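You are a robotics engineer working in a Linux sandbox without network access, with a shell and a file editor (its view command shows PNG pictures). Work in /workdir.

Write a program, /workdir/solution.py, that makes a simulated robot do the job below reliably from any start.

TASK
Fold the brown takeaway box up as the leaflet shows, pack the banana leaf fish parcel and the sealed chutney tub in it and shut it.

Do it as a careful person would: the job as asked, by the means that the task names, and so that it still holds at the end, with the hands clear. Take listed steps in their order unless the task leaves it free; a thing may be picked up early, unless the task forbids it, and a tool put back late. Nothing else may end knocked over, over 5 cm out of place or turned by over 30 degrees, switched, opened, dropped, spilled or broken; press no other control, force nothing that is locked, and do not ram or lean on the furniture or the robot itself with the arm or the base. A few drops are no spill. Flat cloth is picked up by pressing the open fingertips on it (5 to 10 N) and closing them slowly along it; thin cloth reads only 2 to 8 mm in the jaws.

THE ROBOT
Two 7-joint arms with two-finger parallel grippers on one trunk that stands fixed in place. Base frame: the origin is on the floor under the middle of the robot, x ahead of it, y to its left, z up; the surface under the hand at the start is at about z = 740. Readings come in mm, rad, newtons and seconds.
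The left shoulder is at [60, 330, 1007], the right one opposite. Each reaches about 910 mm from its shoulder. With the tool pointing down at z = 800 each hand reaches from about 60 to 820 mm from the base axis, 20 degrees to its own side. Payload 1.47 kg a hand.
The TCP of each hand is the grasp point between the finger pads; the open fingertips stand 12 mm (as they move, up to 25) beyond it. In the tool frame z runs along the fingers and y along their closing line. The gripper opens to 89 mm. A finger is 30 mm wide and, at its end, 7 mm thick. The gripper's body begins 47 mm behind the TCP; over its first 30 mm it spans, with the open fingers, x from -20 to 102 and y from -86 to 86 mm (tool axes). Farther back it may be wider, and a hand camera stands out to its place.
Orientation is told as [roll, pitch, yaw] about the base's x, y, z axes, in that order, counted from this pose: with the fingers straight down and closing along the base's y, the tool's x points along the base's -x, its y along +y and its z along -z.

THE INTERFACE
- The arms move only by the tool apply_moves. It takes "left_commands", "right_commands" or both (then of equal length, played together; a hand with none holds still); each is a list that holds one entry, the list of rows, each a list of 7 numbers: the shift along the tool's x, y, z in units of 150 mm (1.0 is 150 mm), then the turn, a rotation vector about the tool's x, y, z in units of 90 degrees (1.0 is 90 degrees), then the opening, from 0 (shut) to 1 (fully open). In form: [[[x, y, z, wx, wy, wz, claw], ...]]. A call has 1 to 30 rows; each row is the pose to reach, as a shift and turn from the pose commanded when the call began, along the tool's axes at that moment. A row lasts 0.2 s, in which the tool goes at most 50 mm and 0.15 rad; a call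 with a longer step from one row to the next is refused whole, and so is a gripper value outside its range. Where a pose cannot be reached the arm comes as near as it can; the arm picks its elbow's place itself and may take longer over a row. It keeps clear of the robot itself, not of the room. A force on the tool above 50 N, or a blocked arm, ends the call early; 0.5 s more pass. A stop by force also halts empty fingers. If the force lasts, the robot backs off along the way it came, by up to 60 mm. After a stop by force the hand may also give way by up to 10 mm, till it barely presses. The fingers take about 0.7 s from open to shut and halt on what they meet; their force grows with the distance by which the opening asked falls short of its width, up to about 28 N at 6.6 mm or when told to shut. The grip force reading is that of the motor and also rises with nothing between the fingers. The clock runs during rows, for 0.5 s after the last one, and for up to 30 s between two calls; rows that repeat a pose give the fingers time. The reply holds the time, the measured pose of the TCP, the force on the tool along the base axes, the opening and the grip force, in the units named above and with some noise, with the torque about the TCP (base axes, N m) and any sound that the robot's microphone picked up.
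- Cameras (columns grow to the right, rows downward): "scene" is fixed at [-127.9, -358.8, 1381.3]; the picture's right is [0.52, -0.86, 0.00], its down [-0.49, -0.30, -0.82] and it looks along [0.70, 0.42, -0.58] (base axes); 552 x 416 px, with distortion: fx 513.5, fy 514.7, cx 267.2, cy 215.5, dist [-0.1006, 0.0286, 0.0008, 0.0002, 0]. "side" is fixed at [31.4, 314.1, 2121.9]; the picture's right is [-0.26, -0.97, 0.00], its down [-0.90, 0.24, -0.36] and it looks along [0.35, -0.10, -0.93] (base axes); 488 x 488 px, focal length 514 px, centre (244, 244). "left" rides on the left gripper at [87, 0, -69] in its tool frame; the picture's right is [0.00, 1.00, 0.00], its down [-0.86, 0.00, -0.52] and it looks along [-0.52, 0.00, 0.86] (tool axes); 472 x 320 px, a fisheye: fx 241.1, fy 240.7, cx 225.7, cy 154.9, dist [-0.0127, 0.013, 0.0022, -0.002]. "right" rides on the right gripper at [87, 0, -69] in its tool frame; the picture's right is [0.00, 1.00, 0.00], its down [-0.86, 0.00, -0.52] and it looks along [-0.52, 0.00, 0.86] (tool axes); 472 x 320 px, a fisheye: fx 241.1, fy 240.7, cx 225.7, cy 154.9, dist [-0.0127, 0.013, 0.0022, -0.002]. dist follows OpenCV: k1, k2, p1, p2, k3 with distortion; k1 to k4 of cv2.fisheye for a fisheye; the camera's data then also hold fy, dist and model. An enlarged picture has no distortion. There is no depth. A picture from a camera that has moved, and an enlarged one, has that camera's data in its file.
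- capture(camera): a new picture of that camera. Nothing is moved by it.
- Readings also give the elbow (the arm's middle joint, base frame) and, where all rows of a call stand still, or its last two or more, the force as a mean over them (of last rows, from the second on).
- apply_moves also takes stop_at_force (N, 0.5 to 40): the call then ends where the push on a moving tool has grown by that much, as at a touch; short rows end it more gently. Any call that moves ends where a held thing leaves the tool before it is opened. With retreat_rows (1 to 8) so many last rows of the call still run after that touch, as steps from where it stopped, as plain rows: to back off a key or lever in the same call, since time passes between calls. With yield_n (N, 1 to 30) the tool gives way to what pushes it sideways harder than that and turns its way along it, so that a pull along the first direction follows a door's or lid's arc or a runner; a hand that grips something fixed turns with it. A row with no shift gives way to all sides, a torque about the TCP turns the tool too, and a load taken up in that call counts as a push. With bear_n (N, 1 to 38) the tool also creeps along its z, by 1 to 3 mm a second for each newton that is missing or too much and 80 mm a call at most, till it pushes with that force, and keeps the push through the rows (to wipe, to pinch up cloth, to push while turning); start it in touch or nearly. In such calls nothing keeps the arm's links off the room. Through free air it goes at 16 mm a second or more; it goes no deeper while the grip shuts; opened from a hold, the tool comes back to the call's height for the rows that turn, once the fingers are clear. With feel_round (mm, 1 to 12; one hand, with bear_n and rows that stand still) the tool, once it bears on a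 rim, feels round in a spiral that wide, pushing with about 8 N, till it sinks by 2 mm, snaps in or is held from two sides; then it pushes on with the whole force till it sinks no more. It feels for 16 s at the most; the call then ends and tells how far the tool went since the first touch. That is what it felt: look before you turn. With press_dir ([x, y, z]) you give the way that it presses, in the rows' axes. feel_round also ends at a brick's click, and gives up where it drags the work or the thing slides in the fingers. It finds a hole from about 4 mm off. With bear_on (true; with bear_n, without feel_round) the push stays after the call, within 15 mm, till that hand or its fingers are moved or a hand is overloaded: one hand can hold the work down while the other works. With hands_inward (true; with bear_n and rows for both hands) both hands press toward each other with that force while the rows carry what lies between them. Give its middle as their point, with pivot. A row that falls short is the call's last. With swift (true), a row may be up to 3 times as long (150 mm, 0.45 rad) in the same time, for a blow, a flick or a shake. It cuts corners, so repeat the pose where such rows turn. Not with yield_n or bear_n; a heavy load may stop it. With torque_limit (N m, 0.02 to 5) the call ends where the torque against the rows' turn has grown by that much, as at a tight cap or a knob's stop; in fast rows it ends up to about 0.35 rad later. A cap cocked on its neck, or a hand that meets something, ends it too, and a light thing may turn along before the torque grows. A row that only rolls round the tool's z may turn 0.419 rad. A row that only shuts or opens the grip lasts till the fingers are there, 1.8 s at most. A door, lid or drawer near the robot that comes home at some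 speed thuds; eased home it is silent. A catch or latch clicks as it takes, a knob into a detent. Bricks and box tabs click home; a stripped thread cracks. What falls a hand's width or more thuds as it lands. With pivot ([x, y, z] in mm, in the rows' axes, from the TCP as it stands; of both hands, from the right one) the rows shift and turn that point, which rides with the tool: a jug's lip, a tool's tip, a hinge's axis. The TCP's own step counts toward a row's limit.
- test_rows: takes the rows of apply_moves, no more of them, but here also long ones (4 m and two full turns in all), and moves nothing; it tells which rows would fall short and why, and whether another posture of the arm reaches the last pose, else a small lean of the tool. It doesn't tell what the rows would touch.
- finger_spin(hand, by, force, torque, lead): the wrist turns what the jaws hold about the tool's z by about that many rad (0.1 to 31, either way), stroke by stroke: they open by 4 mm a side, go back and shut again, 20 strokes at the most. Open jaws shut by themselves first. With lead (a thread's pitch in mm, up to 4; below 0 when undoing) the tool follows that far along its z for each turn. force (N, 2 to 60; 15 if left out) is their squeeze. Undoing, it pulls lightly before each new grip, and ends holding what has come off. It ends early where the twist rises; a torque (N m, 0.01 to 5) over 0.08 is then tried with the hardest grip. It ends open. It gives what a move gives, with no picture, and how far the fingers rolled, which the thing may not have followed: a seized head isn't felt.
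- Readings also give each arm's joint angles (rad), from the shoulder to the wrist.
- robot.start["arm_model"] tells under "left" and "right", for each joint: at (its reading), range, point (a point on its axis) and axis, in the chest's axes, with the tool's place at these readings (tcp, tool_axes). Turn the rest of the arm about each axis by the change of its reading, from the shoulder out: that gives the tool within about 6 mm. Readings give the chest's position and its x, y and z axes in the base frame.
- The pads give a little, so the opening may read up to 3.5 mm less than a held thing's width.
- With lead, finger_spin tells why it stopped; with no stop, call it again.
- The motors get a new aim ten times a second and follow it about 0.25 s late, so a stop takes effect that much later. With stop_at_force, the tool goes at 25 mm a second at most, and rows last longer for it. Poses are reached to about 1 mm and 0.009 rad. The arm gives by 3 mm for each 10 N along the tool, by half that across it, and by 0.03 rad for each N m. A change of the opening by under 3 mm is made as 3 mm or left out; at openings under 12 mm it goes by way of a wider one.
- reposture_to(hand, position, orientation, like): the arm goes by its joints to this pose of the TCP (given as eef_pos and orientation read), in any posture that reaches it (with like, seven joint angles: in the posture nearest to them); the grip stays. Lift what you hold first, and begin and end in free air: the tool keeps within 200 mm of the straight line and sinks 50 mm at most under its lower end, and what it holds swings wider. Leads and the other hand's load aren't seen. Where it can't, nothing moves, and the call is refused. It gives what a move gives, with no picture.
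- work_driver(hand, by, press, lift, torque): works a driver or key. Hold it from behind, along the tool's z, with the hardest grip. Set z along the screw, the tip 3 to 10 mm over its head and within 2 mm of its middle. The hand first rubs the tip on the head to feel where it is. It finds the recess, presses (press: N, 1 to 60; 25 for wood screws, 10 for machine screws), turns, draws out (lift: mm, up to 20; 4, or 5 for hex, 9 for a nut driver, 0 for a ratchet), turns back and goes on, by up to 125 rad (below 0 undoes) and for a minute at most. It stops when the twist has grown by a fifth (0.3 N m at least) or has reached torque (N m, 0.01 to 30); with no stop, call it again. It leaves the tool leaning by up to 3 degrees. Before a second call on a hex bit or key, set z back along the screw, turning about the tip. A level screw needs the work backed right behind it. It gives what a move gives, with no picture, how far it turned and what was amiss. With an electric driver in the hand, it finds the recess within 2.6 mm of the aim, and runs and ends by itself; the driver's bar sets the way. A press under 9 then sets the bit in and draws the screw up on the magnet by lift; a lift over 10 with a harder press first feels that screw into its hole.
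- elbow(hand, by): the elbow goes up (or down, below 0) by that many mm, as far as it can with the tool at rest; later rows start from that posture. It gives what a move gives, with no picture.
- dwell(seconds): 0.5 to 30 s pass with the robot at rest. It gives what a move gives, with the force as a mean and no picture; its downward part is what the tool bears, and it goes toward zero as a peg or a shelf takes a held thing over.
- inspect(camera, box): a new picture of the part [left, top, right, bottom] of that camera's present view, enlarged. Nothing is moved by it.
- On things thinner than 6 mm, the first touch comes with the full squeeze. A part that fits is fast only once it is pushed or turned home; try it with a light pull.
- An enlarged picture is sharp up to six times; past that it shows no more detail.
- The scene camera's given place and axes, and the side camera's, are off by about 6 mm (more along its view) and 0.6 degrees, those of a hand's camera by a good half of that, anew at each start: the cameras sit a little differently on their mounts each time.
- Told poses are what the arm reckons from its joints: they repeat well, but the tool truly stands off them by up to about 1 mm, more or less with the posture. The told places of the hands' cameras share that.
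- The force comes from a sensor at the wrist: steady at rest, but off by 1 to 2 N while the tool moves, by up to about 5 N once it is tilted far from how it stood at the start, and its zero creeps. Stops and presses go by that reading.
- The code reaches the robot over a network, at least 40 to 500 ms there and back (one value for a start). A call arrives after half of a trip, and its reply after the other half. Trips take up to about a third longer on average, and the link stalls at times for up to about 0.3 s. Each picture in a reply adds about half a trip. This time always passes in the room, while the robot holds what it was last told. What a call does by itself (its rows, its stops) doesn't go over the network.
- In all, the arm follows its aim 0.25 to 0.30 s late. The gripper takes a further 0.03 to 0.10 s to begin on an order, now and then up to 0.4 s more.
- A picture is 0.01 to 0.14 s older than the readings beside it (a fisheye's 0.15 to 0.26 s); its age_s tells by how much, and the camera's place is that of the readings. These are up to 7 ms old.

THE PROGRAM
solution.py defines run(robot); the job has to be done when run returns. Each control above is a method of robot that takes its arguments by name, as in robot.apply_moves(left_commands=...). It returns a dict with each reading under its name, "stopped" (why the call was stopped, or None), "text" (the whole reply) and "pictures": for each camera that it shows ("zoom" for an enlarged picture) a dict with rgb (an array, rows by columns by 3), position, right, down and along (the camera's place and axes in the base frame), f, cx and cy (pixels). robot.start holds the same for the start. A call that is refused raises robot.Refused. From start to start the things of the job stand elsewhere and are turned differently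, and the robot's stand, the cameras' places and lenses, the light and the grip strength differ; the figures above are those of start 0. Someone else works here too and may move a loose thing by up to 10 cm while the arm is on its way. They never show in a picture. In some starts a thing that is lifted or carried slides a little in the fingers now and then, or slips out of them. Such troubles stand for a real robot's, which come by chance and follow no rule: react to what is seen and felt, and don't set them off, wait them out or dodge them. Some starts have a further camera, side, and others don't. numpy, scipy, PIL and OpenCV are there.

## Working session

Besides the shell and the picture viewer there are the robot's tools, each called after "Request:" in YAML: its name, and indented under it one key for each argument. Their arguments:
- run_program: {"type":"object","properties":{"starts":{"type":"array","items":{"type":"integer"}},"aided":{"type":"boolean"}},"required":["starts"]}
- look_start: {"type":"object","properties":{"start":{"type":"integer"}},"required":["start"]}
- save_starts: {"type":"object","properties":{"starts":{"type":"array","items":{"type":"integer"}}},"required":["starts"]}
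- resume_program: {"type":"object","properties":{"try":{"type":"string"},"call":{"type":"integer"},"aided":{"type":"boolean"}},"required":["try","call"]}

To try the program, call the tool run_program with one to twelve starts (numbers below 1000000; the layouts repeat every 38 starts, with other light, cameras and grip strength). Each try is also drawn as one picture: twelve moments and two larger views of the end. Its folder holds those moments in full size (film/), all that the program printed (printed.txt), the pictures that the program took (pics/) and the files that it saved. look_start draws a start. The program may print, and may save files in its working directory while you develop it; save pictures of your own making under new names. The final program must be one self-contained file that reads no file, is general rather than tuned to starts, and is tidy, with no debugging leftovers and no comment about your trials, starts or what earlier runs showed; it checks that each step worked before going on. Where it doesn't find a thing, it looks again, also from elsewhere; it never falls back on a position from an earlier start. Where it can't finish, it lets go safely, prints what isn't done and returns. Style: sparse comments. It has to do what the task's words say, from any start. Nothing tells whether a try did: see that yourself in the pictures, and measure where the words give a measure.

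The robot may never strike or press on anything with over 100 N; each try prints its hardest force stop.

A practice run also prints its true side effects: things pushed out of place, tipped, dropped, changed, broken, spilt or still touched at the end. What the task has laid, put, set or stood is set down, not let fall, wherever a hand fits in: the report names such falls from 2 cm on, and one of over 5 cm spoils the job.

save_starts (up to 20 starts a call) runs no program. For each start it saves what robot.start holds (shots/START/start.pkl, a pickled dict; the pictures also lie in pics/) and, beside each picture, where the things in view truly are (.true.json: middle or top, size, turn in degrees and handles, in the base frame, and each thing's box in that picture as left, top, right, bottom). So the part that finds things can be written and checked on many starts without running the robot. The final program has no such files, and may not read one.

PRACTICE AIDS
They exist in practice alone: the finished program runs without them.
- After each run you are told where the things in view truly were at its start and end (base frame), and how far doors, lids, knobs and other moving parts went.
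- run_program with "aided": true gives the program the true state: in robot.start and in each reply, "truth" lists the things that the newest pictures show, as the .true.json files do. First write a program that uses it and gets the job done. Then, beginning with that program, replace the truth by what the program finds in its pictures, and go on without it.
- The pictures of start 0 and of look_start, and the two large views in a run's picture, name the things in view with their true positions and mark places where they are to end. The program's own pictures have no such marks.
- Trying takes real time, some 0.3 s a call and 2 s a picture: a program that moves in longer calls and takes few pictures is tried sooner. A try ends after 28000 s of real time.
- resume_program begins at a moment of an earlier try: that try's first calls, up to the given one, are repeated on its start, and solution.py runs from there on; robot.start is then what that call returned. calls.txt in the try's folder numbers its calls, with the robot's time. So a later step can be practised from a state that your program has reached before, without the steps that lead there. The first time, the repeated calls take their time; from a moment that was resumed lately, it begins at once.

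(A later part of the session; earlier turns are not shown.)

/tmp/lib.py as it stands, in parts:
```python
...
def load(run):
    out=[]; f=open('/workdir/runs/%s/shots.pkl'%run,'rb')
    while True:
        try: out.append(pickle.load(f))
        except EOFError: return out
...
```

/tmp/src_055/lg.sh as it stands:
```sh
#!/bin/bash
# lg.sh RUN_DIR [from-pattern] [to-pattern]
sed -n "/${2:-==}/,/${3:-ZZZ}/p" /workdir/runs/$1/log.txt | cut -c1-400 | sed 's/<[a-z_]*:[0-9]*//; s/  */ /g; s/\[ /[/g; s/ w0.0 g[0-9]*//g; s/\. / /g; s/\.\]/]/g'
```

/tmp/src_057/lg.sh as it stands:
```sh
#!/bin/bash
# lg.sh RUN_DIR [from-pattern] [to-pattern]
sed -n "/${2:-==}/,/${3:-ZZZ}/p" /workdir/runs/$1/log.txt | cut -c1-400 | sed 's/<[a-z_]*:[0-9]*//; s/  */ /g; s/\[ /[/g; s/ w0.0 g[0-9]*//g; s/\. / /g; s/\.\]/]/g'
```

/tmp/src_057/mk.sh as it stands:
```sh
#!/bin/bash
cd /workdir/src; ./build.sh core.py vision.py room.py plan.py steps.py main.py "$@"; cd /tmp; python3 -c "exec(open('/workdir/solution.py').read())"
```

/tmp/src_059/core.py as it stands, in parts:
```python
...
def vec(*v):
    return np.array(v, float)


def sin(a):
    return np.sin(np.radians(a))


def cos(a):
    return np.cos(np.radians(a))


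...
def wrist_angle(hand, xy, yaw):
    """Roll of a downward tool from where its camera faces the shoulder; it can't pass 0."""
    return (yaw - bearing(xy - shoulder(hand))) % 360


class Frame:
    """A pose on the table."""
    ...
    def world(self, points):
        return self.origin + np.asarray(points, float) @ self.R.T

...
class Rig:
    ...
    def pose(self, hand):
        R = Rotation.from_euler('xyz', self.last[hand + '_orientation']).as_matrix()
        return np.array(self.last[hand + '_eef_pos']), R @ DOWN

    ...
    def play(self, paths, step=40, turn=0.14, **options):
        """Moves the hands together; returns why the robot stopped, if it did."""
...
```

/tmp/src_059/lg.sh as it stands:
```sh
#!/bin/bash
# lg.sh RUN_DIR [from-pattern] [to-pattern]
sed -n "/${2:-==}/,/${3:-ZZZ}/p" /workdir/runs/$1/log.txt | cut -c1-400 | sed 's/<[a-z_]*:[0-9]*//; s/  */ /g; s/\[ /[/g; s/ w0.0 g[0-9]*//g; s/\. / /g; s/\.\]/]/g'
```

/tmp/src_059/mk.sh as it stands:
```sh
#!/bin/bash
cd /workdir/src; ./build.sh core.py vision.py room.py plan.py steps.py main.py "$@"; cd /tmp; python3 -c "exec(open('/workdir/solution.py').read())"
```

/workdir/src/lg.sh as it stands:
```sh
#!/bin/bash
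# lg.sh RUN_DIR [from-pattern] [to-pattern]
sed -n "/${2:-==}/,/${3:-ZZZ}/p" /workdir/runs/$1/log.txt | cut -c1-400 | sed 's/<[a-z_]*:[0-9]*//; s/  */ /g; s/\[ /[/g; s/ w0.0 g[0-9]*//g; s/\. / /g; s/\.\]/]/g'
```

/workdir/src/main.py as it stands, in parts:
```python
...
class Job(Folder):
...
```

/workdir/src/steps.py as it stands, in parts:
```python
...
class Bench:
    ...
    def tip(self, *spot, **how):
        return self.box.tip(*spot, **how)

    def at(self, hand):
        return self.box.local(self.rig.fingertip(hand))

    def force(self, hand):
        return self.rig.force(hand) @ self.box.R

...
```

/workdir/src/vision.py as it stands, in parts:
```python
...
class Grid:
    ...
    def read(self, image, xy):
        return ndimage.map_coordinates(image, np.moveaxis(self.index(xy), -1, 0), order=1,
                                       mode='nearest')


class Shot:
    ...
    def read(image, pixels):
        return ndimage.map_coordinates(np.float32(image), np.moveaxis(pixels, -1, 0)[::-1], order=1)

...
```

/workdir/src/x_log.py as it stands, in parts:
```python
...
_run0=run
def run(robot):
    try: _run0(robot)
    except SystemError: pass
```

```bash
cd /workdir; src/lg.sh 063_start58 '  fit #4' '== second' | cut -c1-220; echo; src/lg.sh 063_start64 '  fit #4' '== second'| cut -c1-220; echo;  src/lg.sh 063_start62 '== front roll' 'FAILED' | tail -22| cut -c1-220; src/lg.sh 063_start62 'FAILED' '== flap' | grep -E 'fit|!!|hold' | cut -c1-220;  for r in runs/063_*; do echo $r $(grep '  fit' $r/log.txt | tail -1 | sed 's/.*err//'); done
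```

```text
 fit #4 [478.5 182.6 -10.8] sup 251 moved [2.5 0.6 1.2] err [0.5 1.6 0.2] [-0.5 0.8 -6 -0.1 0.2 0.1]
 60 posture left el 265(-0.7,-1.7) 43(0.6,1.1) -> el 3(-0.0,-2.7) 43(0.6,1.1)
 62 fold_panel:919 L[-170.7 -60.7 70 ] F[0.3 0.2 0.2] R[59.5 -60.1 69.7] F[-0.1 -0.4 0.2] el 5(-0.0,-2.7) 58(0.5,1.2)
 65 hold:829 R[59.4 -59.8 2.7] F[-0.5 -0.6 2.3] 
 68 hold:834 R[59.4 -59.7 2.2] F[4.9 0 36.3] 
 71 touch_down:821 L[-170.8 -61.3 0.1] F[-1.1 -0.7 4.9] R[59.4 -59.7 2.2] F[5.1 0.1 36.1] 
 73 bend:902 L[-164.3 -60.7 0.3] F[-18.1 1.3 5.6] R[59.4 -59.7 2.2] F[5.5 0.4 35.7] 
 !! ['stopped in row 20 (left hand): the force on the tool passed its limit at 50 N (the readings are from after the stop); the commanded pose is now the measured one']
 78 bend:905 L[-131 -60.9 44.6] F[-1.4 -0.4 0 ] R[61.7 -60.1 3.3] F[0.9 -0.1 1.8] 
 FAILED stopped in row 20 (left hand): the force on the tool passed its limit at 50 N (the readings are from after the stop); the commanded pose is now the measured one
 80 back_off:1239 L[-130.3 -60.6 116.3] F[0.3 -0 0 ] R[61.2 -60 2.8] F[0.8 -1.4 3.9] 
 82 unhold:841 R[59.6 -59.9 9.1] F[0 -0.1 0.4] 
 84 back_off:1239 R[59.2 -59.3 79.2] F[-0.2 -0.1 0.2] 
 92 look:802 el -20(0.2,-0.1) -5(0.0,1.2)
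 fit #5 [487 181.4 -10.2] sup 54 moved [8.5 -1.2 0.6] err [0 0.4 0.2] LS=33 RS=1 
 102 fold_panel:919 L[-170.3 -59.9 70.9] F[0.3 -0.2 0.3] R[62.8 -60.2 69.5] F[-0 -0.4 0.3] el 12(-0.1,-2.6) 61(0.5,1.1)
 104 hold:829 R[62.5 -60.1 2.9] F[0.3 0.4 2.1] 
 107 hold:834 R[62.6 -60.1 2.4] F[4.2 -1.2 36.1] 
 110 touch_down:821 L[-169.9 -59.9 -0.1] F[0.6 -0.2 3 ] R[62.5 -60.1 2.4] F[4 -1.3 36.9] 
 112 bend:902 L[-153.3 -61.9 4.8] F[-4.9 0.5 2.4] R[62.5 -60.1 2.4] F[4.2 -1 36.1] 
 116 bend:910 L[-78.5 -60.6 28.9] F[-8 -0.1 9.3] R[62.5 -60.1 2.4] F[4.1 -0.9 36.7] 
 125 wait L[-77.8 -60.7 27.8] F[-4.9 -1.1 6.6] R[62.5 -60.1 2.4] F[4.4 -0.8 36.3]
 127 bend:913 L[-128.1 -60.3 43.7] F[0.2 0.1 0.2] R[62.5 -60.1 2.4] F[4.1 -1.3 36.5] 
 128 bend:914 L[-127.2 -60.2 103.7] F[0.4 -0.3 -0.2] R[62.5 -60.1 2.4] F[3.9 -1.4 36.8] 
 130 unhold:841 R[62.7 -61.7 10.7] F[0.2 -0.4 0.1] 
 138 look:802 el -11(0.1,-0.1) -9(0.0,1.2)
 fit #6 [486.6 180.5 -10.3] sup 56 moved [-0.4 -0.9 -0.1] err [0.6 0.5 0.2] LBE=-10 LFE=-10 LS=86 RS=1 
== second side t=138.3

 fit #4 [356.6 113.1 -91.4] sup 177 moved [0.6 -4.9 0.6] err [-1.4 0.1 -0.2] [0.2 -2.8 -1 -0.6 -0 0 ]
 49 posture right el 92(-0.5,2.3) -108(0.9,2.0) -> el 92(-0.5,2.3) -3(0.0,2.3)
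 51 fold_panel:919 L[-61.5 -0.4 71.3] F[-0.1 0.3 0.2] R[172.1 0.9 69.9] F[-0.2 -0 0 ] el 56(-0.7,2.2) -0(0.0,2.3)
 53 hold:829 L[-60.9 -0.6 3.1] F[-0.6 -0.7 3 ] 
 !! ['stopped in row 6 (left hand): the force on the tool passed its limit at 52 N (the readings are from after the stop); the commanded pose is now the measured one']
 55 hold:834 L[-60.3 0.6 3 ] F[0.3 1 1.4] 
 FAILED stopped in row 6 (left hand): the force on the tool passed its limit at 52 N (the readings are from after the stop); the commanded pose is now the measured one
 58 back_off:1239 L[-60.3 0.6 3 ] F[0.6 0 2.5] R[172.1 1.2 140.3] F[-0.1 -0 -0.3] 
 59 unhold:841 L[-60.7 -0.2 9.9] F[-0.1 -0 -0.1] 
 61 back_off:1239 L[-61 0.4 80.8] F[-0 0.3 0 ] 
 67 look:802 el -18(-0.5,2.3) 170(-0.4,1.7)
 fit #5 [358.1 113.6 -91.3] sup 47 moved [1.6 0.5 0.1] err [0.1 0.6 -0.2] 
 74 fold_panel:919 L[-62.8 -0.7 69.5] F[0.1 0.3 0 ] R[170.9 0.2 69 ] F[0 0 0.1] el 56(-0.7,2.3) 0(0.1,2.3)
 76 hold:829 L[-62.4 -0.6 2.9] F[-1.4 -2.4 7.9] 
 !! ['stopped in row 6 (left hand): the force on the tool passed its limit at 52 N (the readings are from after the stop); the commanded pose is now the measured one']
 78 hold:834 L[-62.1 0.6 3.1] F[-0.6 -0.5 3.6] 
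 FAILED stopped in row 6 (left hand): the force on the tool passed its limit at 52 N (the readings are from after the stop); the commanded pose is now the measured one
 80 back_off:1239 L[-62.1 0.6 3.1] F[-0.2 -0.7 2.7] R[170.8 0.3 139.7] F[-0.1 -0.2 -0.2] 
 82 unhold:841 L[-63.1 -0.1 9.7] F[0.3 0.2 0.2] 
 84 back_off:1239 L[-62.5 0.1 80.1] F[-0.2 0.2 0 ] 
 90 look:802 el -19(-0.5,2.3) 166(-0.4,1.7)
 fit #6 [358.5 112.2 -91.3] sup 47 moved [0.4 -1.4 0 ] err [0.5 -0.8 -0.1] 
 96 fold_panel:919 L[-62.9 -1.2 69.2] F[-0.1 0.2 0.4] R[171.1 -0.5 69.4] F[-1.1 -0.2 0.1] el 54(-0.7,2.2) -0(0.1,2.3)
 99 hold:829 L[-62.5 0.1 3 ] F[-1 -2.1 6.8] 
 101 hold:834 L[-62.5 0.1 2.5] F[-5.7 -8.1 47.5] 
 103 touch_down:821 L[-62.5 0.1 2.5] F[-5.7 -8.1 47 ] R[170.9 -0.7 0.4] F[0.7 -2.4 5.4] 
 105 bend:902 L[-62.4 0.2 2.5] F[-6.3 -7.9 47 ] R[162.9 -0.7 0.5] F[16.8 0.3 3.4] 
 111 bend:905 L[-62.6 0.4 2.5] F[-6.4 -8.2 48.5] R[170.8 0.4 9.9] F[-0.1 -0.3 0 ] 
 115 bend:910 L[-62.6 0.5 2.5] F[-6.2 -6.9 46.7] R[77.9 0.6 28.3] F[8.7 -1.7 10 ] 
 124 wait L[-62.6 0.6 2.5] F[-6.2 -7 46.7] R[77.1 0.7 26.7] F[5.6 -0.4 6.3]
 125 bend:913 L[-62.5 0.7 2.5] F[-8.4 -6.1 47.9] R[126.3 0.4 42.7] F[-0.4 -0.4 0.1] 
 126 bend:914 L[-62.5 0.7 2.5] F[-8.4 -6.1 47.3] R[126.4 -0.2 102.9] F[0 -0.4 -0.1] 
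 128 unhold:841 L[-62.7 -0.7 8.9] F[0.3 0.3 -0.3] 
 134 look:802 el -21(-0.6,2.3) 168(-0.4,1.7)
 fit #7 [358.6 113.4 -91.3] sup 41 moved [0.1 1.2 -0 ] err [-0.4 0.4 -0.1] RBE=-12 RFE=-12 RS=86 
== second side t=134.2

 334 roll_front:994 L[-35.5 51.6 2.5] F[-0.2 0.3 24.7] R[15.8 -194.5 49.3] F[0.3 -4.4 0.3] 
 339 wait L[-35.5 51.7 2.5] F[-0.1 0.6 24.4] R[15.8 -194.2 49.5] F[0.5 -4.5 0.7]
 341 roll_front:997 L[-35.5 51.8 2.5] F[0.2 1.6 24.4] R[15 -216.8 3.9] F[-0.2 -0.5 0.1] 
 346 roll_front:998 L[-35.5 51.9 2.5] F[0.2 1.9 24.3] R[14.7 -137.7 76 ] F[0.9 -3.9 2.8] 
 349 roll_front:1002 L[-35.5 51.9 2.5] F[0.1 1.5 24.4] R[15.4 -75.4 86.1] F[0.5 -1.2 1.6] 
 350 roll_front:1002 L[-35.5 51.9 2.5] F[0.2 1.5 24.7] R[15.1 -59.8 66.7] F[0.9 -2 3.9] 
 352 roll_front:1002 L[-35.5 51.9 2.5] F[0.2 1.8 24.2] R[12.9 -45.8 50.4] F[-0.4 -3.5 9.2] 
 353 roll_front:1002 L[-35.5 51.9 2.5] F[0.2 1.6 24.5] R[13.8 -39.6 31.5] F[-1 1.5 6.2] 
 355 roll_front:1002 L[-35.5 51.9 2.5] F[-0 1.3 24.7] R[14.7 -48.9 19 ] F[-0.5 2.7 4.3] 
 362 wait L[-35.6 51.7 2.5] F[0 1.4 24.5] R[14.8 -49.1 18.2] F[-0.4 2.4 3.7]
 364 roll_front:1006 L[-35.6 51.7 2.5] F[0.1 1.2 24.7] R[60.4 -94.8 105.5] F[-0.3 -0.2 0.3] 
 365 unhold:841 L[-36.3 52.3 9.5] F[-0 -0.3 -0.2] 
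 376 look:802 el -11(0.1,2.2) 100(-0.3,1.5)
 fit #11 [502.7 130.6 -85.8] sup 34 moved [1.7 0.5 0.1] err [2.7 0.6 0.2] FW=51 IW=31 LBE=83 LFE=87 LS=86 RBE=84 RFE=86 RS=86 WT=57 
== front wall t=376.2
 384 hold_base:970 L[-35.2 51.1 79.3] F[-0 -0.2 -0.1] R[20.8 -93.5 115.3] F[-0.3 0.5 0.6] w85.5 g0 el 15(0.1,1.9) 4(0.2,3.1)
 386 hold:829 L[-35.3 51 3.5] F[-0.8 -1.3 3.5] 
 388 hold:834 L[-35.5 51 2.6] F[0.8 0.4 24.1] 
 389 front_wall:1026 L[-35.5 51 2.6] F[0.8 0.6 24.2] R[20.5 -93.8 45.6] F[-0.4 0.5 0.6] w85.5 g0 
 !! ['stopped in row 10 (left hand): the force on the tool passed its limit at 50 N (the readings are from after the stop); the commanded pose is now the measured one']
 392 front_wall:1027 L[-37.5 54.1 4 ] F[-0.8 -0.2 1.9] R[20.4 -59.4 52 ] F[0.5 -0.5 0.7] w48.3 g1 
 FAILED stopped in row 10 (left hand): the force on the tool passed its limit at 50 N (the readings are from after the stop); the commanded pose is now the measured one
 396 unhold:841 L[-37.2 53.8 10.1] F[-0 -0.5 -0.2] 
 fit #12 [520.4 132.8 -84.6] sup 40 moved [17.8 2.2 1.2] err [2.4 0.8 0.3] FW=51 IW=31 LBE=83 LFE=87 LS=86 RBE=84 RFE=86 RS=85 WT=57 
 413 hold_base:970 L[-34.2 49.5 78.8] F[-0.2 -0.3 0 ] R[19.6 -93.7 114.7] F[0.1 0.7 1.1] w85.5 g0 el 15(0.1,1.9) -43(-0.4,2.8)
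 416 hold:829 L[-34.3 50.3 3.6] F[-0.4 -1.5 4 ] 
 418 hold:834 L[-34.4 50.2 2.6] F[0.8 2.3 23.1] 
 !! ['heard: click, click']
 447 unhold:841 L[-35.5 51 9.5] F[-0 -0.5 0 ] 
 fit #13 [521.4 131.1 -83.7] sup 67 moved [1 -1.7 0.9] err [1.4 -1.9 0.5] FW=89 IW=97 LBE=83 LFE=89 LS=89 RBE=84 RFE=89 RS=88 WT=82 
runs/063_start56 [-0.1 0.2 -0. ] BW=89 IW=94 L=90 LBE=89 LF=89 LLW=89 LS=89 RBE=89 RFE=89 RLW=91 RS=89 WT=84
runs/063_start57 [ 3.2 -1.4 -0.1] BW=87 IW=92 L=92 LBE=89 LF=87 LLW=90 LS=89 RBE=89 RFE=89 RLW=93 RS=89 WT=86
runs/063_start58 [1.5 0.2 0.3] BW=87 IW=91 L=92 LBE=89 LF=87 LLW=90 LS=89 RBE=89 RFE=89 RLW=91 RS=89 WT=87
runs/063_start59 [ 2.3 0.9 -0.3] BW=87 IW=94 L=92 LBE=89 LF=87 LLW=89 LS=89 RBE=89 RFE=89 RLW=91 RS=89 WT=85
runs/063_start61 [ 2.9 0.6 -0.1] BW=87 IW=94 L=92 LBE=89 LF=86 LLW=89 LS=89 RBE=89 RFE=89 RLW=93 RS=89 WT=85
runs/063_start62 [ 3. -0.1 0.3] BW=88 IW=96 L=91 LBE=89 LF=87 LLW=90 LS=89 RBE=89 RFE=89 RLW=92 RS=89 WT=82
runs/063_start63 [ 3.9 -0.4 0.2] BW=87 IW=93 L=92 LBE=89 LF=87 LLW=89 LS=89 RBE=89 RFE=89 RLW=91 RS=89 WT=85
runs/063_start64 [ 3.1 1.3 -0. ] BW=87 IW=93 L=92 LBE=89 LF=86 LLW=89 LS=89 RBE=89 RFE=89 RLW=91 RS=89 WT=85
runs/063_start65 [ 1.8 -0.7 -0.1] BW=87 IW=92 L=92 LBE=89 LF=87 LLW=89 LS=89 RBE=89 RFE=89 RLW=91 RS=89 WT=86
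```

```bash
cd /workdir; cat > /tmp/c10.py <<'E'
exec(open('/tmp/lib.py').read())
import re,glob
rows=[]
for p in sorted(glob.glob('/workdir/runs/0[56][0-9]_*/log.txt')):
    if p.split('/')[-2]<'057': continue
    L=open(p).read().split('\n')
    k=[i for i,l in enumerate(L) if l.startswith('== front wall')]
    if not k: continue
    i=next((j for j in range(k[0],len(L)) if 'hold_base' in L[j]),None)
    if i is None: continue
    f=next(L[j] for j in range(i,0,-1) if '  fit' in L[j]); pose=vec(*map(float,re.search(r'\[([^\]]*)\]',f).group(1).split())); err=re.search(r'err \[([^\]]*)\]',f)
    el=re.search(r'el .*',L[i]).group(0)
    def hands(l): return {h:(np.array(a.split(),float),np.array(b.split(),float)) for h,a,b in re.findall(r'([LR])\[([^\]]*)\] F\[([^\]]*)\]',l)}
    fw=[l for l in L[i:i+8] if 'front_wall' in l and 'hold' not in l and 'squeeze' not in l][:2]
    a,b=map(hands,fw)
    fr=Frame(*pose); w=wrist_angle('right',fr.world((20,-200,0))[:2],pose[2]+180)
    rows.append((w,p.split('/')[-2],pose,el,'dL',b['L'][0]-a['L'][0],'R',b['R'][0],err and err.group(1),re.search(r'FW.*IW=\d+',f).group(0),re.search(r'WT=\d+',f).group(0)))
for r in sorted(rows,key=lambda r:r[0]): print('%.0f'%r[0],*r[1:])
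E
python3 /tmp/c10.py | sed 's/  */ /g'
```

```text
Traceback (most recent call last):
  File "/tmp/c10.py", line 15, in <module>
    a,b=map(hands,fw)
    ^^^
ValueError: not enough values to unpack (expected 2, got 1)
```

```bash
cd /workdir; sed -i 's/    a,b=map(hands,fw)/    if len(fw)<2: continue\n    a,b=map(hands,fw)/' /tmp/c10.py; python3 /tmp/c10.py | sed 's/  */ /g'
```

```text
25 063_start64 [441.7 78.4 -89.7] el 3(-0.0,1.9) -170(1.7,2.4) dL [-1.4 4.6 -0.1] R [ 20.2 -68.3 52.5] 1.7 0.4 -0.2 FW=51 IW=32 WT=57
26 062_start46 [469.6 130.8 -89.4] el 24(0.2,1.9) -36(-0.4,3.1) dL [-0.2 1.2 -0.3] R [ 19.7 -68.9 51.4] 0.6 0.8 -0.6 FW=51 IW=30 WT=57
29 063_start57 [500.2 147.7 -89.3] el 16(0.1,1.8) -20(-0.1,3.1) dL [-0.7 1. -0.2] R [ 19.4 -70. 51.4] 2.2 -0.3 0.1 FW=51 IW=30 WT=57
30 063_start63 [452.5 41. -89.4] el 1(-0.1,2.0) -31(1.4,3.1) dL [-1.8 4.8 0.1] R [ 19.6 -67.5 52. ] 3.5 0. -0. FW=51 IW=31 WT=57
30 058_start39 [482. 81.8 -89.8] el 15(0.1,1.9) -24(-0.4,3.1) dL [-0.3 1.8 0. ] R [ 20.9 -69.1 51.5] 2. 2.8 -0.3 FW=51 IW=32 WT=57
30 059_start39 [481.6 81.9 -89.7] el 7(-0.0,1.9) -26(-0.4,3.1) dL [-0.5 1.7 0.1] R [ 18.7 -68.7 51.3] 2.6 1.9 -0.3 FW=51 IW=33 WT=57
30 063_start56 [500.7 100.9 -90. ] el -24(-0.3,1.8) -19(-0.2,3.1) dL [-0.6 2.1 -0.2] R [ 20.2 -68.9 51.3] 0.7 -0.1 -0. FW=51 IW=30 WT=57
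31 063_start61 [500.6 81.3 -90.2] el 13(0.0,1.9) -15(-0.1,3.1) dL [-0.5 3.5 0.2] R [ 20.9 -69.1 51.7] 2.6 1.3 -0.2 FW=51 IW=32 WT=57
31 059_start41 [500.6 82.7 -90.1] el 30(0.2,2.0) -16(-0.1,3.1) dL [-0.1 0.7 0. ] R [ 20.7 -68.6 51.7] 0.6 0.7 -0.1 FW=51 IW=32 WT=57
32 063_start58 [501.8 89.6 -89.4] el -22(-0.3,1.8) -8(0.0,3.1) dL [-0.1 2.3 0. ] R [ 20.9 -69.3 52. ] 1.8 0.6 0. FW=51 IW=31 WT=57
32 059_start80 [500.9 78.7 -89.7] el 3(-0.0,1.9) -12(-0.1,3.1) dL [-0.9 2.5 0.1] R [ 20.8 -68.4 51.9] 0.9 -0.3 0.3 FW=51 IW=31 WT=57
32 062_start49 [501.8 80.4 -89.6] el 10(0.0,1.9) -12(-0.1,3.1) dL [-1.5 3.4 -0.1] R [ 21.4 -67.1 51.9] 1.8 1.4 -0.2 FW=51 IW=31 WT=57
33 059_start82 [499.9 60. -90.1] el -7(-0.1,1.9) -12(-0.1,3.1) dL [-0.8 3.1 -0.1] R [ 18.7 -69.2 51.4] 2.9 -1. 0.4 FW=51 IW=30 WT=57
34 062_start54 [500.9 130.1 -85.7] el 9(0.0,1.9) 1(0.2,3.1) dL [-1.4 3.2 0.1] R [ 19.1 -68. 51.5] 1.9 1.1 -0.3 FW=51 IW=32 WT=57
34 063_start62 [502.7 130.6 -85.8] el 15(0.1,1.9) 4(0.2,3.1) dL [-2. 3.1 1.4] R [ 20.4 -59.4 52. ] 2.7 0.6 0.2 FW=51 IW=31 WT=57
34 058_start44 [501.1 39.1 -90.1] el -28(-0.3,1.8) -3(0.1,3.1) dL [0. 0.2 0. ] R [ 20.1 -68.1 52.5] 2.1 0.1 -0.1 FW=51 IW=32 WT=57
36 059_start78 [551.2 79.7 -90.8] el -0(-0.1,1.8) 11(0.3,3.1) dL [-0.7 2. -0.2] R [ 19.9 -68.3 51.1] 1.2 0.7 0.3 FW=51 IW=31 WT=57
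36 058_start40 [550.1 80.2 -90.6] el 40(0.3,2.0) 10(0.3,3.1) dL [-0.8 3.5 0.1] R [ 21. -66.7 51.9] 1.1 0.2 -0.1 FW=51 IW=30 WT=57
36 057_start0 [550.2 78.8 -90.2] el 39(0.3,2.0) 15(0.4,3.1) dL [-1.5 3.2 0.1] R [ 20.2 -67.5 52. ] 1.2 -0.2 -0.2 FW=51 IW=30 WT=57
37 062_start48 [501.1 29.2 -89.1] el 36(0.2,2.1) -4(0.0,3.0) dL [-0.5 0.5 -0.1] R [ 20.6 -68.5 52.2] 0.1 -0.8 0.4 FW=51 IW=32 WT=57
37 057_start9 [550.3 82.1 -89.9] el 14(0.1,1.9) 17(0.4,3.1) dL [-0.7 2.2 -0.2] R [ 20.2 -67.9 50.7] 0.3 1.1 0.1 FW=51 IW=30 WT=57
37 063_start59 [550.7 80.5 -90. ] el 15(0.1,1.9) 17(0.4,3.1) dL [-0.7 2. 0. ] R [ 19.8 -67. 50.4] 0.7 1.5 -0. FW=51 IW=30 WT=57
37 063_start65 [549.4 70.2 -90.4] el -2(-0.1,1.9) 17(0.4,3.1) dL [-1. 2.8 -0.1] R [ 20.7 -67.9 52.1] 1.4 -0.8 0.2 FW=51 IW=31 WT=57
37 059_start43 [549.5 81.5 -89.7] el -2(-0.1,1.8) 17(0.4,3.1) dL [-0.3 0.5 -0.2] R [ 21. -69.1 50.8] 0.5 -0.5 -0.3 FW=51 IW=31 WT=57
37 058_start43 [550.6 78.8 -89.9] el 41(0.3,2.0) 18(0.4,3.1) dL [0. 0.9 0.1] R [ 19.4 -69.1 50.9] 0.6 -1.2 -0.5 FW=51 IW=31 WT=57
37 062_start50 [550.9 80. -89.8] el 40(0.3,2.0) 14(0.3,3.1) dL [-0.8 1.2 -0.3] R [ 20.5 -68.6 50.9] 0.9 0. 0.2 FW=51 IW=32 WT=57
37 062_start45 [500.7 150.8 -82.2] el 12(0.0,1.9) 24(0.4,3.1) dL [-1.3 2.8 0.6] R [ 18.8 -68.2 52.6] -0.3 1.8 -0.3 FW=51 IW=31 WT=57
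38 062_start52 [552.3 79.8 -89.4] el 2(-0.1,1.9) 18(0.4,3.1) dL [-1.5 2.9 0.1] R [ 20.4 -67.6 50.4] 2.3 0.8 0.1 FW=51 IW=31 WT=57
38 057_start15 [551.1 70.4 -89.6] el -26(-0.3,1.8) 21(0.5,3.1) dL [-0.8 2. 0.2] R [ 20.8 -69.1 50.8] 1.1 -0.6 -0.2 FW=51 IW=31 WT=57
44 062_start55 [600.4 51.6 -89.8] el 10(0.0,1.9) 26(0.4,3.0) dL [-0.4 1.9 -0.1] R [ 20.6 -69. 51.5] 1.4 1.6 -0.4 FW=51 IW=30 WT=57
46 062_start51 [600.5 82.4 -86. ] el 16(0.1,1.9) 10(0.2,2.9) dL [-1.4 3. 0.2] R [ 20.5 -66.9 51.7] 0.5 0.4 0. FW=51 IW=28 WT=57
47 059_start60 [620.9 90.9 -86. ] el 6(-0.1,1.9) 27(0.4,2.9) dL [-0.6 1.6 -0.1] R [ 20.4 -69.3 50.9] 1.9 0.9 -0.1 FW=51 IW=32 WT=57
```

```bash
cd /workdir; grep -E ' (38[0-9]|39[0-3])\.[0-9] s' runs/063_start62/calls.txt; cat > /tmp/mkt.py <<'E'
import pickle,sys,numpy as np
def state(run,name):
    f=open('/workdir/runs/%s/states.pkl'%run,'rb')
    while True:
        st=pickle.load(f)
        if st['name']==name: return st
def c(o):
    if isinstance(o,dict): return {k:c(v) for k,v in o.items()}
    if isinstance(o,set): return o
    if isinstance(o,(list,tuple,np.ndarray)): return [c(v) for v in o]
    return float(o) if isinstance(o,(float,np.floating)) else o
def write(run,name,body):
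    st=c(state(run,name))
    open('/workdir/src/x_t.py','w').write('\n\nST='+repr(st)+'''
def run(robot):
    robot.start.update(ST['start']); j=Job(robot); r=j.rig
    j.box=Frame(*ST['box']); j.done=ST['done']; j.fix={k:np.array(v) for k,v in ST['fix'].items()}; r.clicks=ST['clicks']
'''+body)
E
python3 - <<'E'
exec(open('/tmp/mkt.py').read())
write('063_start62','front wall','''
    def jaws(y, z, width, tilt, order=None):
        p, R, _ = j.tip(20, y + width / 2 * cos(tilt), z + width / 2 * sin(tilt), 90, width, tilt)
        return p, R, width if order is None else order
    r.aim['right']=jaws(-132,26,86,26)
    rows=r.rows({'right':[jaws(-112, 32, 86, 27)] + [jaws(-89, 40, 86, 28)] * 2 + [jaws(-89, 40, 48, 28)] * 3},10,.14)
    print(len(rows),np.round(r.last['right_joint angles'],2).tolist())
    for row in rows:
        s=r.play({'right':[row[0]]},50)
        print((r.pose('right')[0]-row[0][0])@j.box.R,j.force('right'),j.at('left'),j.force('left'),np.round(r.last['right_joint angles'],2).tolist(),s)
        if s: break
''')
E
src/mk.sh x_log.py x_t.py
```

```text
126 381.1 s apply_moves
127 383.9 s apply_moves
128 386.2 s apply_moves
129 388.1 s apply_moves
130 389.4 s apply_moves
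131 391.9 s apply_moves
```

Request:
resume_program:
  try: "063_start62"
  call: 130

```text
start 62: the program ran to its end; ended at 400 s after 12 calls; force stops 0; side effects: fish box is still touched; fish box front is still touched; fish box inner is still touched; picture: runs/064_start62/film.png
truly, at the start (base frame, mm): brown takeaway box middle [460.0, 185.0, 741.0], turned -97.0 degrees; banana leaf fish parcel middle [430.0, -135.0, 758.0], turned 147.0 degrees; brown takeaway box inside top [462.0, 185.0, 743.0], turned -97.0 degrees; sealed chutney tub middle [482.0, -55.0, 760.0], turned 147.0 degrees; brown takeaway box left side middle [474.0, 308.0, 741.0], turned to 0.0 degrees (shut 90.0, open 0.0); small steel tray middle [450.0, -105.0, 746.0], turned 147.0 degrees; brown takeaway box left back ear middle [585.0, 295.0, 741.0], turned to 0.0 degrees (shut 90.0, open 0.0); brown takeaway box left front ear middle [363.0, 321.0, 741.0], turned to -0.0 degrees (shut 90.0, open 0.0); brown takeaway box back wall middle [571.0, 172.0, 741.0], turned to -0.0 degrees (shut 90.0, open 0.0); brown takeaway box front wall middle [349.0, 198.0, 741.0], turned to -0.0 degrees (shut 90.0, open 0.0); brown takeaway box wall top middle [321.0, 201.0, 741.0], turned to -0.0 degrees (shut 90.0, open 0.0); brown takeaway box inner wall middle [293.0, 205.0, 741.0], turned to -0.0 degrees (shut 90.0, open 0.0); brown takeaway box right side middle [445.0, 62.0, 741.0], turned to 0.0 degrees (shut 90.0, open 0.0); brown takeaway box left lid wing middle [693.0, 272.0, 741.0], turned to 0.0 degrees (shut 90.0, open 0.0); brown takeaway box lid middle [677.0, 159.0, 741.0], turned to 0.0 degrees (shut 90.0, open 0.0); brown takeaway box right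 back ear middle [556.0, 49.0, 741.0], turned to 0.0 degrees (shut 90.0, open 0.0)
truly, at the end (base frame, mm): brown takeaway box middle [505.0, 132.0, 741.0], turned -85.0 degrees; banana leaf fish parcel middle [430.0, -135.0, 758.0], turned 147.0 degrees; brown takeaway box inside top [507.0, 132.0, 743.0], turned -85.0 degrees; sealed chutney tub middle [482.0, -55.0, 760.0], turned 147.0 degrees; brown takeaway box wall top middle [415.0, 124.0, 793.0], turned to 56.6 degrees (shut 90.0, open 0.0); brown takeaway box inner wall middle [441.0, 126.0, 800.0], turned to 31.7 degrees (shut 90.0, open 0.0); brown takeaway box left back ear middle [585.0, 212.0, 768.0], turned to 83.7 degrees (shut 90.0, open 0.0); brown takeaway box front wall middle [416.0, 124.0, 766.0], turned to 81.9 degrees (shut 90.0, open 0.0); brown takeaway box right front ear middle [428.0, 53.0, 769.0], turned to 88.5 degrees (shut 90.0, open 0.0); brown takeaway box back wall middle [617.0, 141.0, 742.0], turned to 0.2 degrees (shut 90.0, open 0.0); brown takeaway box left side middle [497.0, 232.0, 767.0], turned to 86.5 degrees (shut 90.0, open 0.0); brown takeaway box left front ear middle [416.0, 196.0, 768.0], turned to 88.7 degrees (shut 90.0, open 0.0); brown takeaway box right back ear middle [597.0, 66.0, 768.0], turned to 84.3 degrees (shut 90.0, open 0.0); brown takeaway box right side middle [514.0, 31.0, 767.0], turned to 85.7 degrees (shut 90.0, open 0.0); brown takeaway box lid middle [723.0, 150.0, 742.0], turned to -0.2 degrees (shut 90.0, open 0.0); brown takeaway box left lid wing middle [716.0, 264.0, 742.0], turned to 0.0 degrees (shut 90.0, open 0.0)
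truly, parts that move: brown takeaway box left side turns from 90 (shut) to 0 (open) degrees: 0 at the start, 0 to 146.1 on the way, 86.5 at the end; brown takeaway box left back ear turns from 90 (shut) to 0 (open) degrees: 0 at the start, -27.6 to 141.8 on the way, 83.7 at the end; brown takeaway box left front ear turns from 90 (shut) to 0 (open) degrees: -0 at the start, -27.7 to 147.8 on the way, 88.7 at the end; brown takeaway box back wall turns from 90 (shut) to 0 (open) degrees: -0 at the start, -0 to 0.2 on the way, 0.2 at the end; brown takeaway box front wall turns from 90 (shut) to 0 (open) degrees: -0 at the start, -0 to 90.8 on the way, 81.9 at the end; brown takeaway box wall top turns from 90 (shut) to 0 (open) degrees: -0 at the start, -0 to 98.5 on the way, 56.6 at the end; brown takeaway box inner wall turns from 90 (shut) to 0 (open) degrees: -0 at the start, -0 to 57.7 on the way, 31.7 at the end; brown takeaway box right side turns from 90 (shut) to 0 (open) degrees: 0 at the start, 0 to 144.7 on the way, 85.7 at the end
12 [1.24, 0.42, -0.3, 2.13, -0.64, 0.39, 3.06]
[-0.1 -0.9  0.9] [-0.6  0.6  0.4] [-35.7  51.2   2.6] [ 0.9  0.5 24.3] [1.24, 0.43, -0.3, 2.12, -0.64, 0.4, 3.05] None
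[-0.4 -0.9  0.4] [-0.4  0.6  0.6] [-35.7  51.2   2.6] [ 0.7  0.3 24.5] [1.29, 0.44, -0.36, 2.11, -0.59, 0.38, 3.0] None
[ 0.  -1.   0.3] [-0.1 -0.1  0.6] [-35.7  51.2   2.6] [ 1.   0.8 23.9] [1.28, 0.45, -0.36, 2.1, -0.58, 0.39, 2.99] None
[-0.3 -1.9  0.2] [-0.3 -1.3  1. ] [-35.7  51.2   2.6] [ 0.7  0.5 24.3] [1.32, 0.46, -0.42, 2.09, -0.53, 0.37, 2.95] None
[ 0.5 -0.6  0.7] [-1.  -1.4  0.5] [-35.7  51.2   2.6] [ 0.9  0.6 24.1] [1.3, 0.47, -0.41, 2.07, -0.52, 0.37, 2.92] None
[ 0.5 -1.7 -0.8] [-0.7 -2.5 -1. ] [-35.7  51.2   2.6] [ 0.6  0.5 24.5] [1.3, 0.48, -0.41, 2.06, -0.52, 0.37, 2.92] None
[ 0.5 -1.6 -0.8] [-0.8 -2.5 -1. ] [-35.7  51.2   2.6] [ 0.8  0.7 24.1] [1.3, 0.48, -0.41, 2.06, -0.52, 0.37, 2.92] None
[-0.3 -6.4 -0.9] [  0.8 -10.3   1.3] [-37.3  54.9   2.5] [-0.1  6.9 21.1] [1.36, 0.47, -0.46, 2.09, -0.47, 0.37, 2.88] None
[ 0.3 -1.1 -0.4] [-1.  -1.7 -0.8] [-37.3  54.9   2.5] [-0.   6.7 21.1] [1.39, 0.46, -0.48, 2.1, -0.49, 0.36, 2.91] None
[0.8 0.2 0.6] [-0.3 -0.7  0.6] [-37.3  54.8   2.5] [-0.1  6.5 21.1] [1.46, 0.46, -0.55, 2.12, -0.44, 0.35, 2.89] None
[ 0.8 -0.1  0.6] [ 0.2 -0.6  1.7] [-37.3  54.7   2.5] [-0.2  6.5 21.4] [1.46, 0.46, -0.55, 2.12, -0.44, 0.35, 2.89] None
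[ 0.7 -0.2  0.6] [ 0.5 -0.6  1.5] [-37.3  54.7   2.5] [-0.1  6.2 21.6] [1.46, 0.46, -0.55, 2.12, -0.44, 0.35, 2.89] None
```

```bash
cd /workdir; ls; ls src; wc -l src/*.py; cat src/mk.sh; cat src/core.py
```

```text
dev
geo.py
mont.py
pics
runs
shots
solution.py
src
start0
build.sh
core.py
lg.sh
local.pkl
main.py
maps.pkl
mk.sh
plan.py
room.py
steps.py
tv.py
vision.py
x_items.py
x_log.py
x_survey.py
x_t.py
  262 src/core.py
  146 src/main.py
  113 src/plan.py
   41 src/room.py
  433 src/steps.py
   22 src/tv.py
  285 src/vision.py
   16 src/x_items.py
  116 src/x_log.py
   14 src/x_survey.py
   17 src/x_t.py
 1465 total
#!/bin/bash
cd /workdir/src; ./build.sh core.py vision.py room.py plan.py steps.py main.py "$@"; cd /tmp; python3 -c "exec(open('/workdir/solution.py').read())"
"""Folds the takeaway box, packs the parcel and the tub, and shuts it.

Box frame: origin under the middle of the base, X to the right, Y toward the lid.
Lengths are in mm, angles in degrees. A hand's heading is 0 with its camera toward -Y.
"""
from collections import namedtuple
from contextlib import suppress
from functools import partial
from itertools import product

import cv2
import numpy as np
from scipy import ndimage
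from scipy.optimize import least_squares
from scipy.spatial.transform import Rotation

norm, interp = np.linalg.norm, np.interp

TABLE = 740.0
DOWN = np.diag([-1.0, 1.0, -1.0])
SIDE = {'left': 1, 'right': -1}
OTHER = {'left': 'right', 'right': 'left'}
JAWS = 88.8
JOINT_GIVE = np.array([0.61, 1.07, 1.46, 1.09, 3.57, 2.0, 0.0]) * 1e-6
TOOL_GIVE = np.diag([0.25, 0.25, 0.296])


class Failed(Exception):
    pass


class OutOfReach(Failed):
    pass


def vec(*v):
    return np.array(v, float)


def sin(a):
    return np.sin(np.radians(a))


def cos(a):
    return np.cos(np.radians(a))


def bearing(v):
    return np.degrees(np.arctan2(v[..., 1], v[..., 0]))


def wrap(a):
    return (a + 180) % 360 - 180


def rot(v):
    return Rotation.from_rotvec(v).as_matrix()


def rot_x(a):
    return rot([np.radians(a), 0, 0])


def rot_z(a):
    return rot([0, 0, np.radians(a)])


def rotvec(R):
    return Rotation.from_matrix(R).as_rotvec()


def shoulder(hand):
    return vec(60, 330 * SIDE[hand])


def tip_length(width):
    """How far the fingertips stand beyond the TCP at this opening."""
    return np.sqrt(55 ** 2 - (35.465 - (JAWS - width) / 2) ** 2) - 30.04


def wrist_angle(hand, xy, yaw):
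    """Roll of a downward tool from where its camera faces the shoulder; it can't pass 0."""
    return (yaw - bearing(xy - shoulder(hand))) % 360


class Frame:
    """A pose on the table."""

    def __init__(self, x, y, yaw):
        self.pose = vec(x, y, yaw)
        self.origin, self.yaw, self.R = vec(x, y, TABLE), yaw, rot_z(yaw)

    def world(self, points):
        return self.origin + np.asarray(points, float) @ self.R.T

    def local(self, points):
        return (points - self.origin) @ self.R

    def tip(self, x, y, z, heading, width=0, tilt=0):
        """The waypoint that puts the middle of the fingertips at this point."""
        R = self.R @ rot_x(tilt) @ rot_z(90 + heading) @ DOWN
        return self.world((x, y, z)) - R[:, 2] * tip_length(width), R, width


class Arm:
    def __init__(self, model, chest):
        self.q0 = np.array(model['at'])
        self.points = np.array(model['point']) + chest
        self.axes = np.array(model['axis']) / norm(model['axis'], axis=1)[:, None]
        self.p = np.array(model['tcp']) + chest
        self.R = Rotation.from_matrix(np.array(model['tool_axes']).T).as_matrix()

    def forward(self, q):
        R, t, points, axes = np.eye(3), np.zeros(3), [], []
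        for point, axis, angle in zip(self.points, self.axes, q - self.q0):
            points.append(R @ point + t)
            axes.append(R @ axis)
            Q = rot(axes[-1] * angle)
            R, t = Q @ R, Q @ (t - points[-1]) + points[-1]
        p = R @ self.p + t
        return p, R @ self.R, np.hstack([np.cross(axes, p - points), axes]).T

    def inverse(self, p, R, q):
        """Joint angles with the elbow up and a little outward, clear of the other arm."""
        free = [0, 1, 3, 4, 5, 6]
        for _ in range(80):
            q[2] = np.clip(q[1] / 2, 0, 0.35)
            p1, R1, J = self.forward(q)
            error = np.r_[(p - p1) / 300, rotvec(R @ R1.T)]
            J = J[:, free] / vec(300, 300, 300, 1, 1, 1)[:, None]
            step = np.linalg.solve(J.T @ J + 1e-3 * np.eye(6), J.T @ error)
            q[free] += step / max(1, np.abs(step).max() / 0.3)
        q[6] = np.radians(wrap(np.degrees(q[6])))
        return q


class Rig:
    """Plays waypoints (position, rotation, opening) and keeps the latest readings."""

    def __init__(self, robot):
        self.robot, self.last, self.aim, self.clicks = robot, robot.start, {}, 0
        chest = np.array(robot.start['chest position'])
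        self.arms = {h: Arm(robot.start['arm_model'][h], chest) for h in SIDE}
        for hand in SIDE:
            self.aim[hand] = (*self.pose(hand), min(JAWS, self.width(hand)))

    def note(self, reply):
        self.last = reply
        self.clicks += reply['text'].count('click')

    def pose(self, hand):
        R = Rotation.from_euler('xyz', self.last[hand + '_orientation']).as_matrix()
        return np.array(self.last[hand + '_eef_pos']), R @ DOWN

    def force(self, hand):
        return np.array(self.last[hand + '_ft_force'])

    def width(self, hand):
        return self.last[hand + '_width']

    def fingertip(self, hand):
        p, R = self.pose(hand)
        return p + R[:, 2] * tip_length(self.width(hand))

    def give(self, hand):
        """Deflection of the fingertip per newton on it."""
        _, R, J = self.arms[hand].forward(np.array(self.last[hand + '_joint angles']))
        J = J[:3] + np.cross(J[3:].T, R[:, 2] * tip_length(0)).T
        return (J * JOINT_GIVE) @ J.T + R @ TOOL_GIVE @ R.T

    def sync(self, hand):
        p, R = self.pose(hand)
        if norm(self.force(hand)) > 4:
            p = p - self.give(hand) @ self.force(hand)
        self.aim[hand] = (p, R, self.aim[hand][2])

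    def wait(self, seconds):
        self.note(self.robot.dwell(seconds=seconds))

    def rows(self, paths, step, turn):
        """Cuts paths of equal length into rows, so that the hands reach waypoints together."""
        rows, now = [], [self.aim[hand] for hand in paths]
        for goal in zip(*paths.values()):
            legs = [(p, q - p, R, rotvec(R.T @ Q), width)
                    for (p, R, _), (q, Q, width) in zip(now, goal)]
            n = int(max(max(norm(d) / step, norm(w) / turn) for _, d, _, w, _ in legs) - 1e-9) + 1
            rows += [[(p + d * k, R @ rot(w * k), width) for p, d, R, w, width in legs]
                     for k in np.arange(1, n + 1) / n]
            now = goal
        return rows

    def play(self, paths, step=40, turn=0.14, **options):
        """Moves the hands together; returns why the robot stopped, if it did."""
        rows = self.rows(paths, step, turn)
        for i in range(0, len(rows), 30):
            commands = {}
            for hand, part in zip(paths, zip(*rows[i:i + 30])):
                p, R, _ = self.aim[hand]
                commands[hand + '_commands'] = [[
                    np.r_[R.T @ (q - p) / 150, rotvec(R.T @ Q) / (np.pi / 2), w / JAWS].tolist()
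                    for q, Q, w in part]]
                self.aim[hand] = part[-1]
            self.note(self.robot.apply_moves(**commands, **options))
            short = 'out of reach' in self.last['text']
            for hand in SIDE:
                astray = norm(self.aim[hand][0] - self.pose(hand)[0]) > 2.5
                if self.last['stopped'] or (short and hand in paths) or (
                        astray and norm(self.force(hand)) < 2):
                    self.sync(hand)
            if short:
                raise OutOfReach('an arm could not follow its path')
            if self.last['stopped']:
                return self.last['stopped']
        return None

    def move(self, hand, waypoints, **options):
        self.move_both({hand: waypoints}, **options)

    def move_both(self, paths, **options):
        stopped = self.play(paths, **options)
        if stopped:
            raise Failed(stopped)

    def raised(self, hand, by, width=None):
        p, R, now = self.aim[hand]
        return p + vec(0, 0, by), R, now if width is None else width

    def route(self, hand, goal, clear=0):
        """Waypoints up, across and down to the goal, rolling the way the wrist allows."""
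        p, R, width = self.aim[hand]
        q, Q, end_width = goal
        a, b = (wrist_angle(hand, s[:2], bearing((S @ DOWN)[:, 0])) for s, S in ((p, R), (q, Q)))
        path = []
        for k in np.linspace(0, 1, 5):
            x, y, z = p + (q - p) * k
            out = vec(x, y) - shoulder(hand)
            wrist = norm(out - 250 * {0: R, 1: Q}.get(k, DOWN)[:2, 2])
            ceiling = TABLE + interp(wrist, [500, 610, 660, 700], [450, 320, 220, 120])
            z = max(z, min(ceiling, max(p[2], q[2], TABLE + clear + tip_length(0))))
            upright = rot_z(a + (b - a) * k + bearing(out)) @ DOWN
            path.append((vec(x, y, z), {0: R, 1: Q}.get(k, upright), end_width if k else width))
        return path + [goal, goal]

    def travel(self, hand, goal):
        self.move(hand, self.route(hand, goal), step=48)

    def elbow_out(self, hand):
        """How far the elbow stands outside the line from the shoulder to the hand."""
        x, y = self.aim[hand][0][:2] - shoulder(hand)
        elbow = self.last[hand + '_elbow'][:2] - shoulder(hand)
        return SIDE[hand] * elbow @ (-y, x) / np.hypot(x, y)

    def posture(self, hand, goal):
        p, R, _ = goal
        swing = -SIDE[hand] * np.radians(bearing(p[:2] - shoulder(hand)))
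        like = self.arms[hand].inverse(p, R, vec(swing, 0.2, 0, 2, 0, 0.8, 0))
        self.note(self.robot.reposture_to(
            hand=hand, position=p.tolist(), like=like.tolist(),
            orientation=Rotation.from_matrix(R @ DOWN).as_euler('xyz').tolist()))
        self.sync(hand)
```

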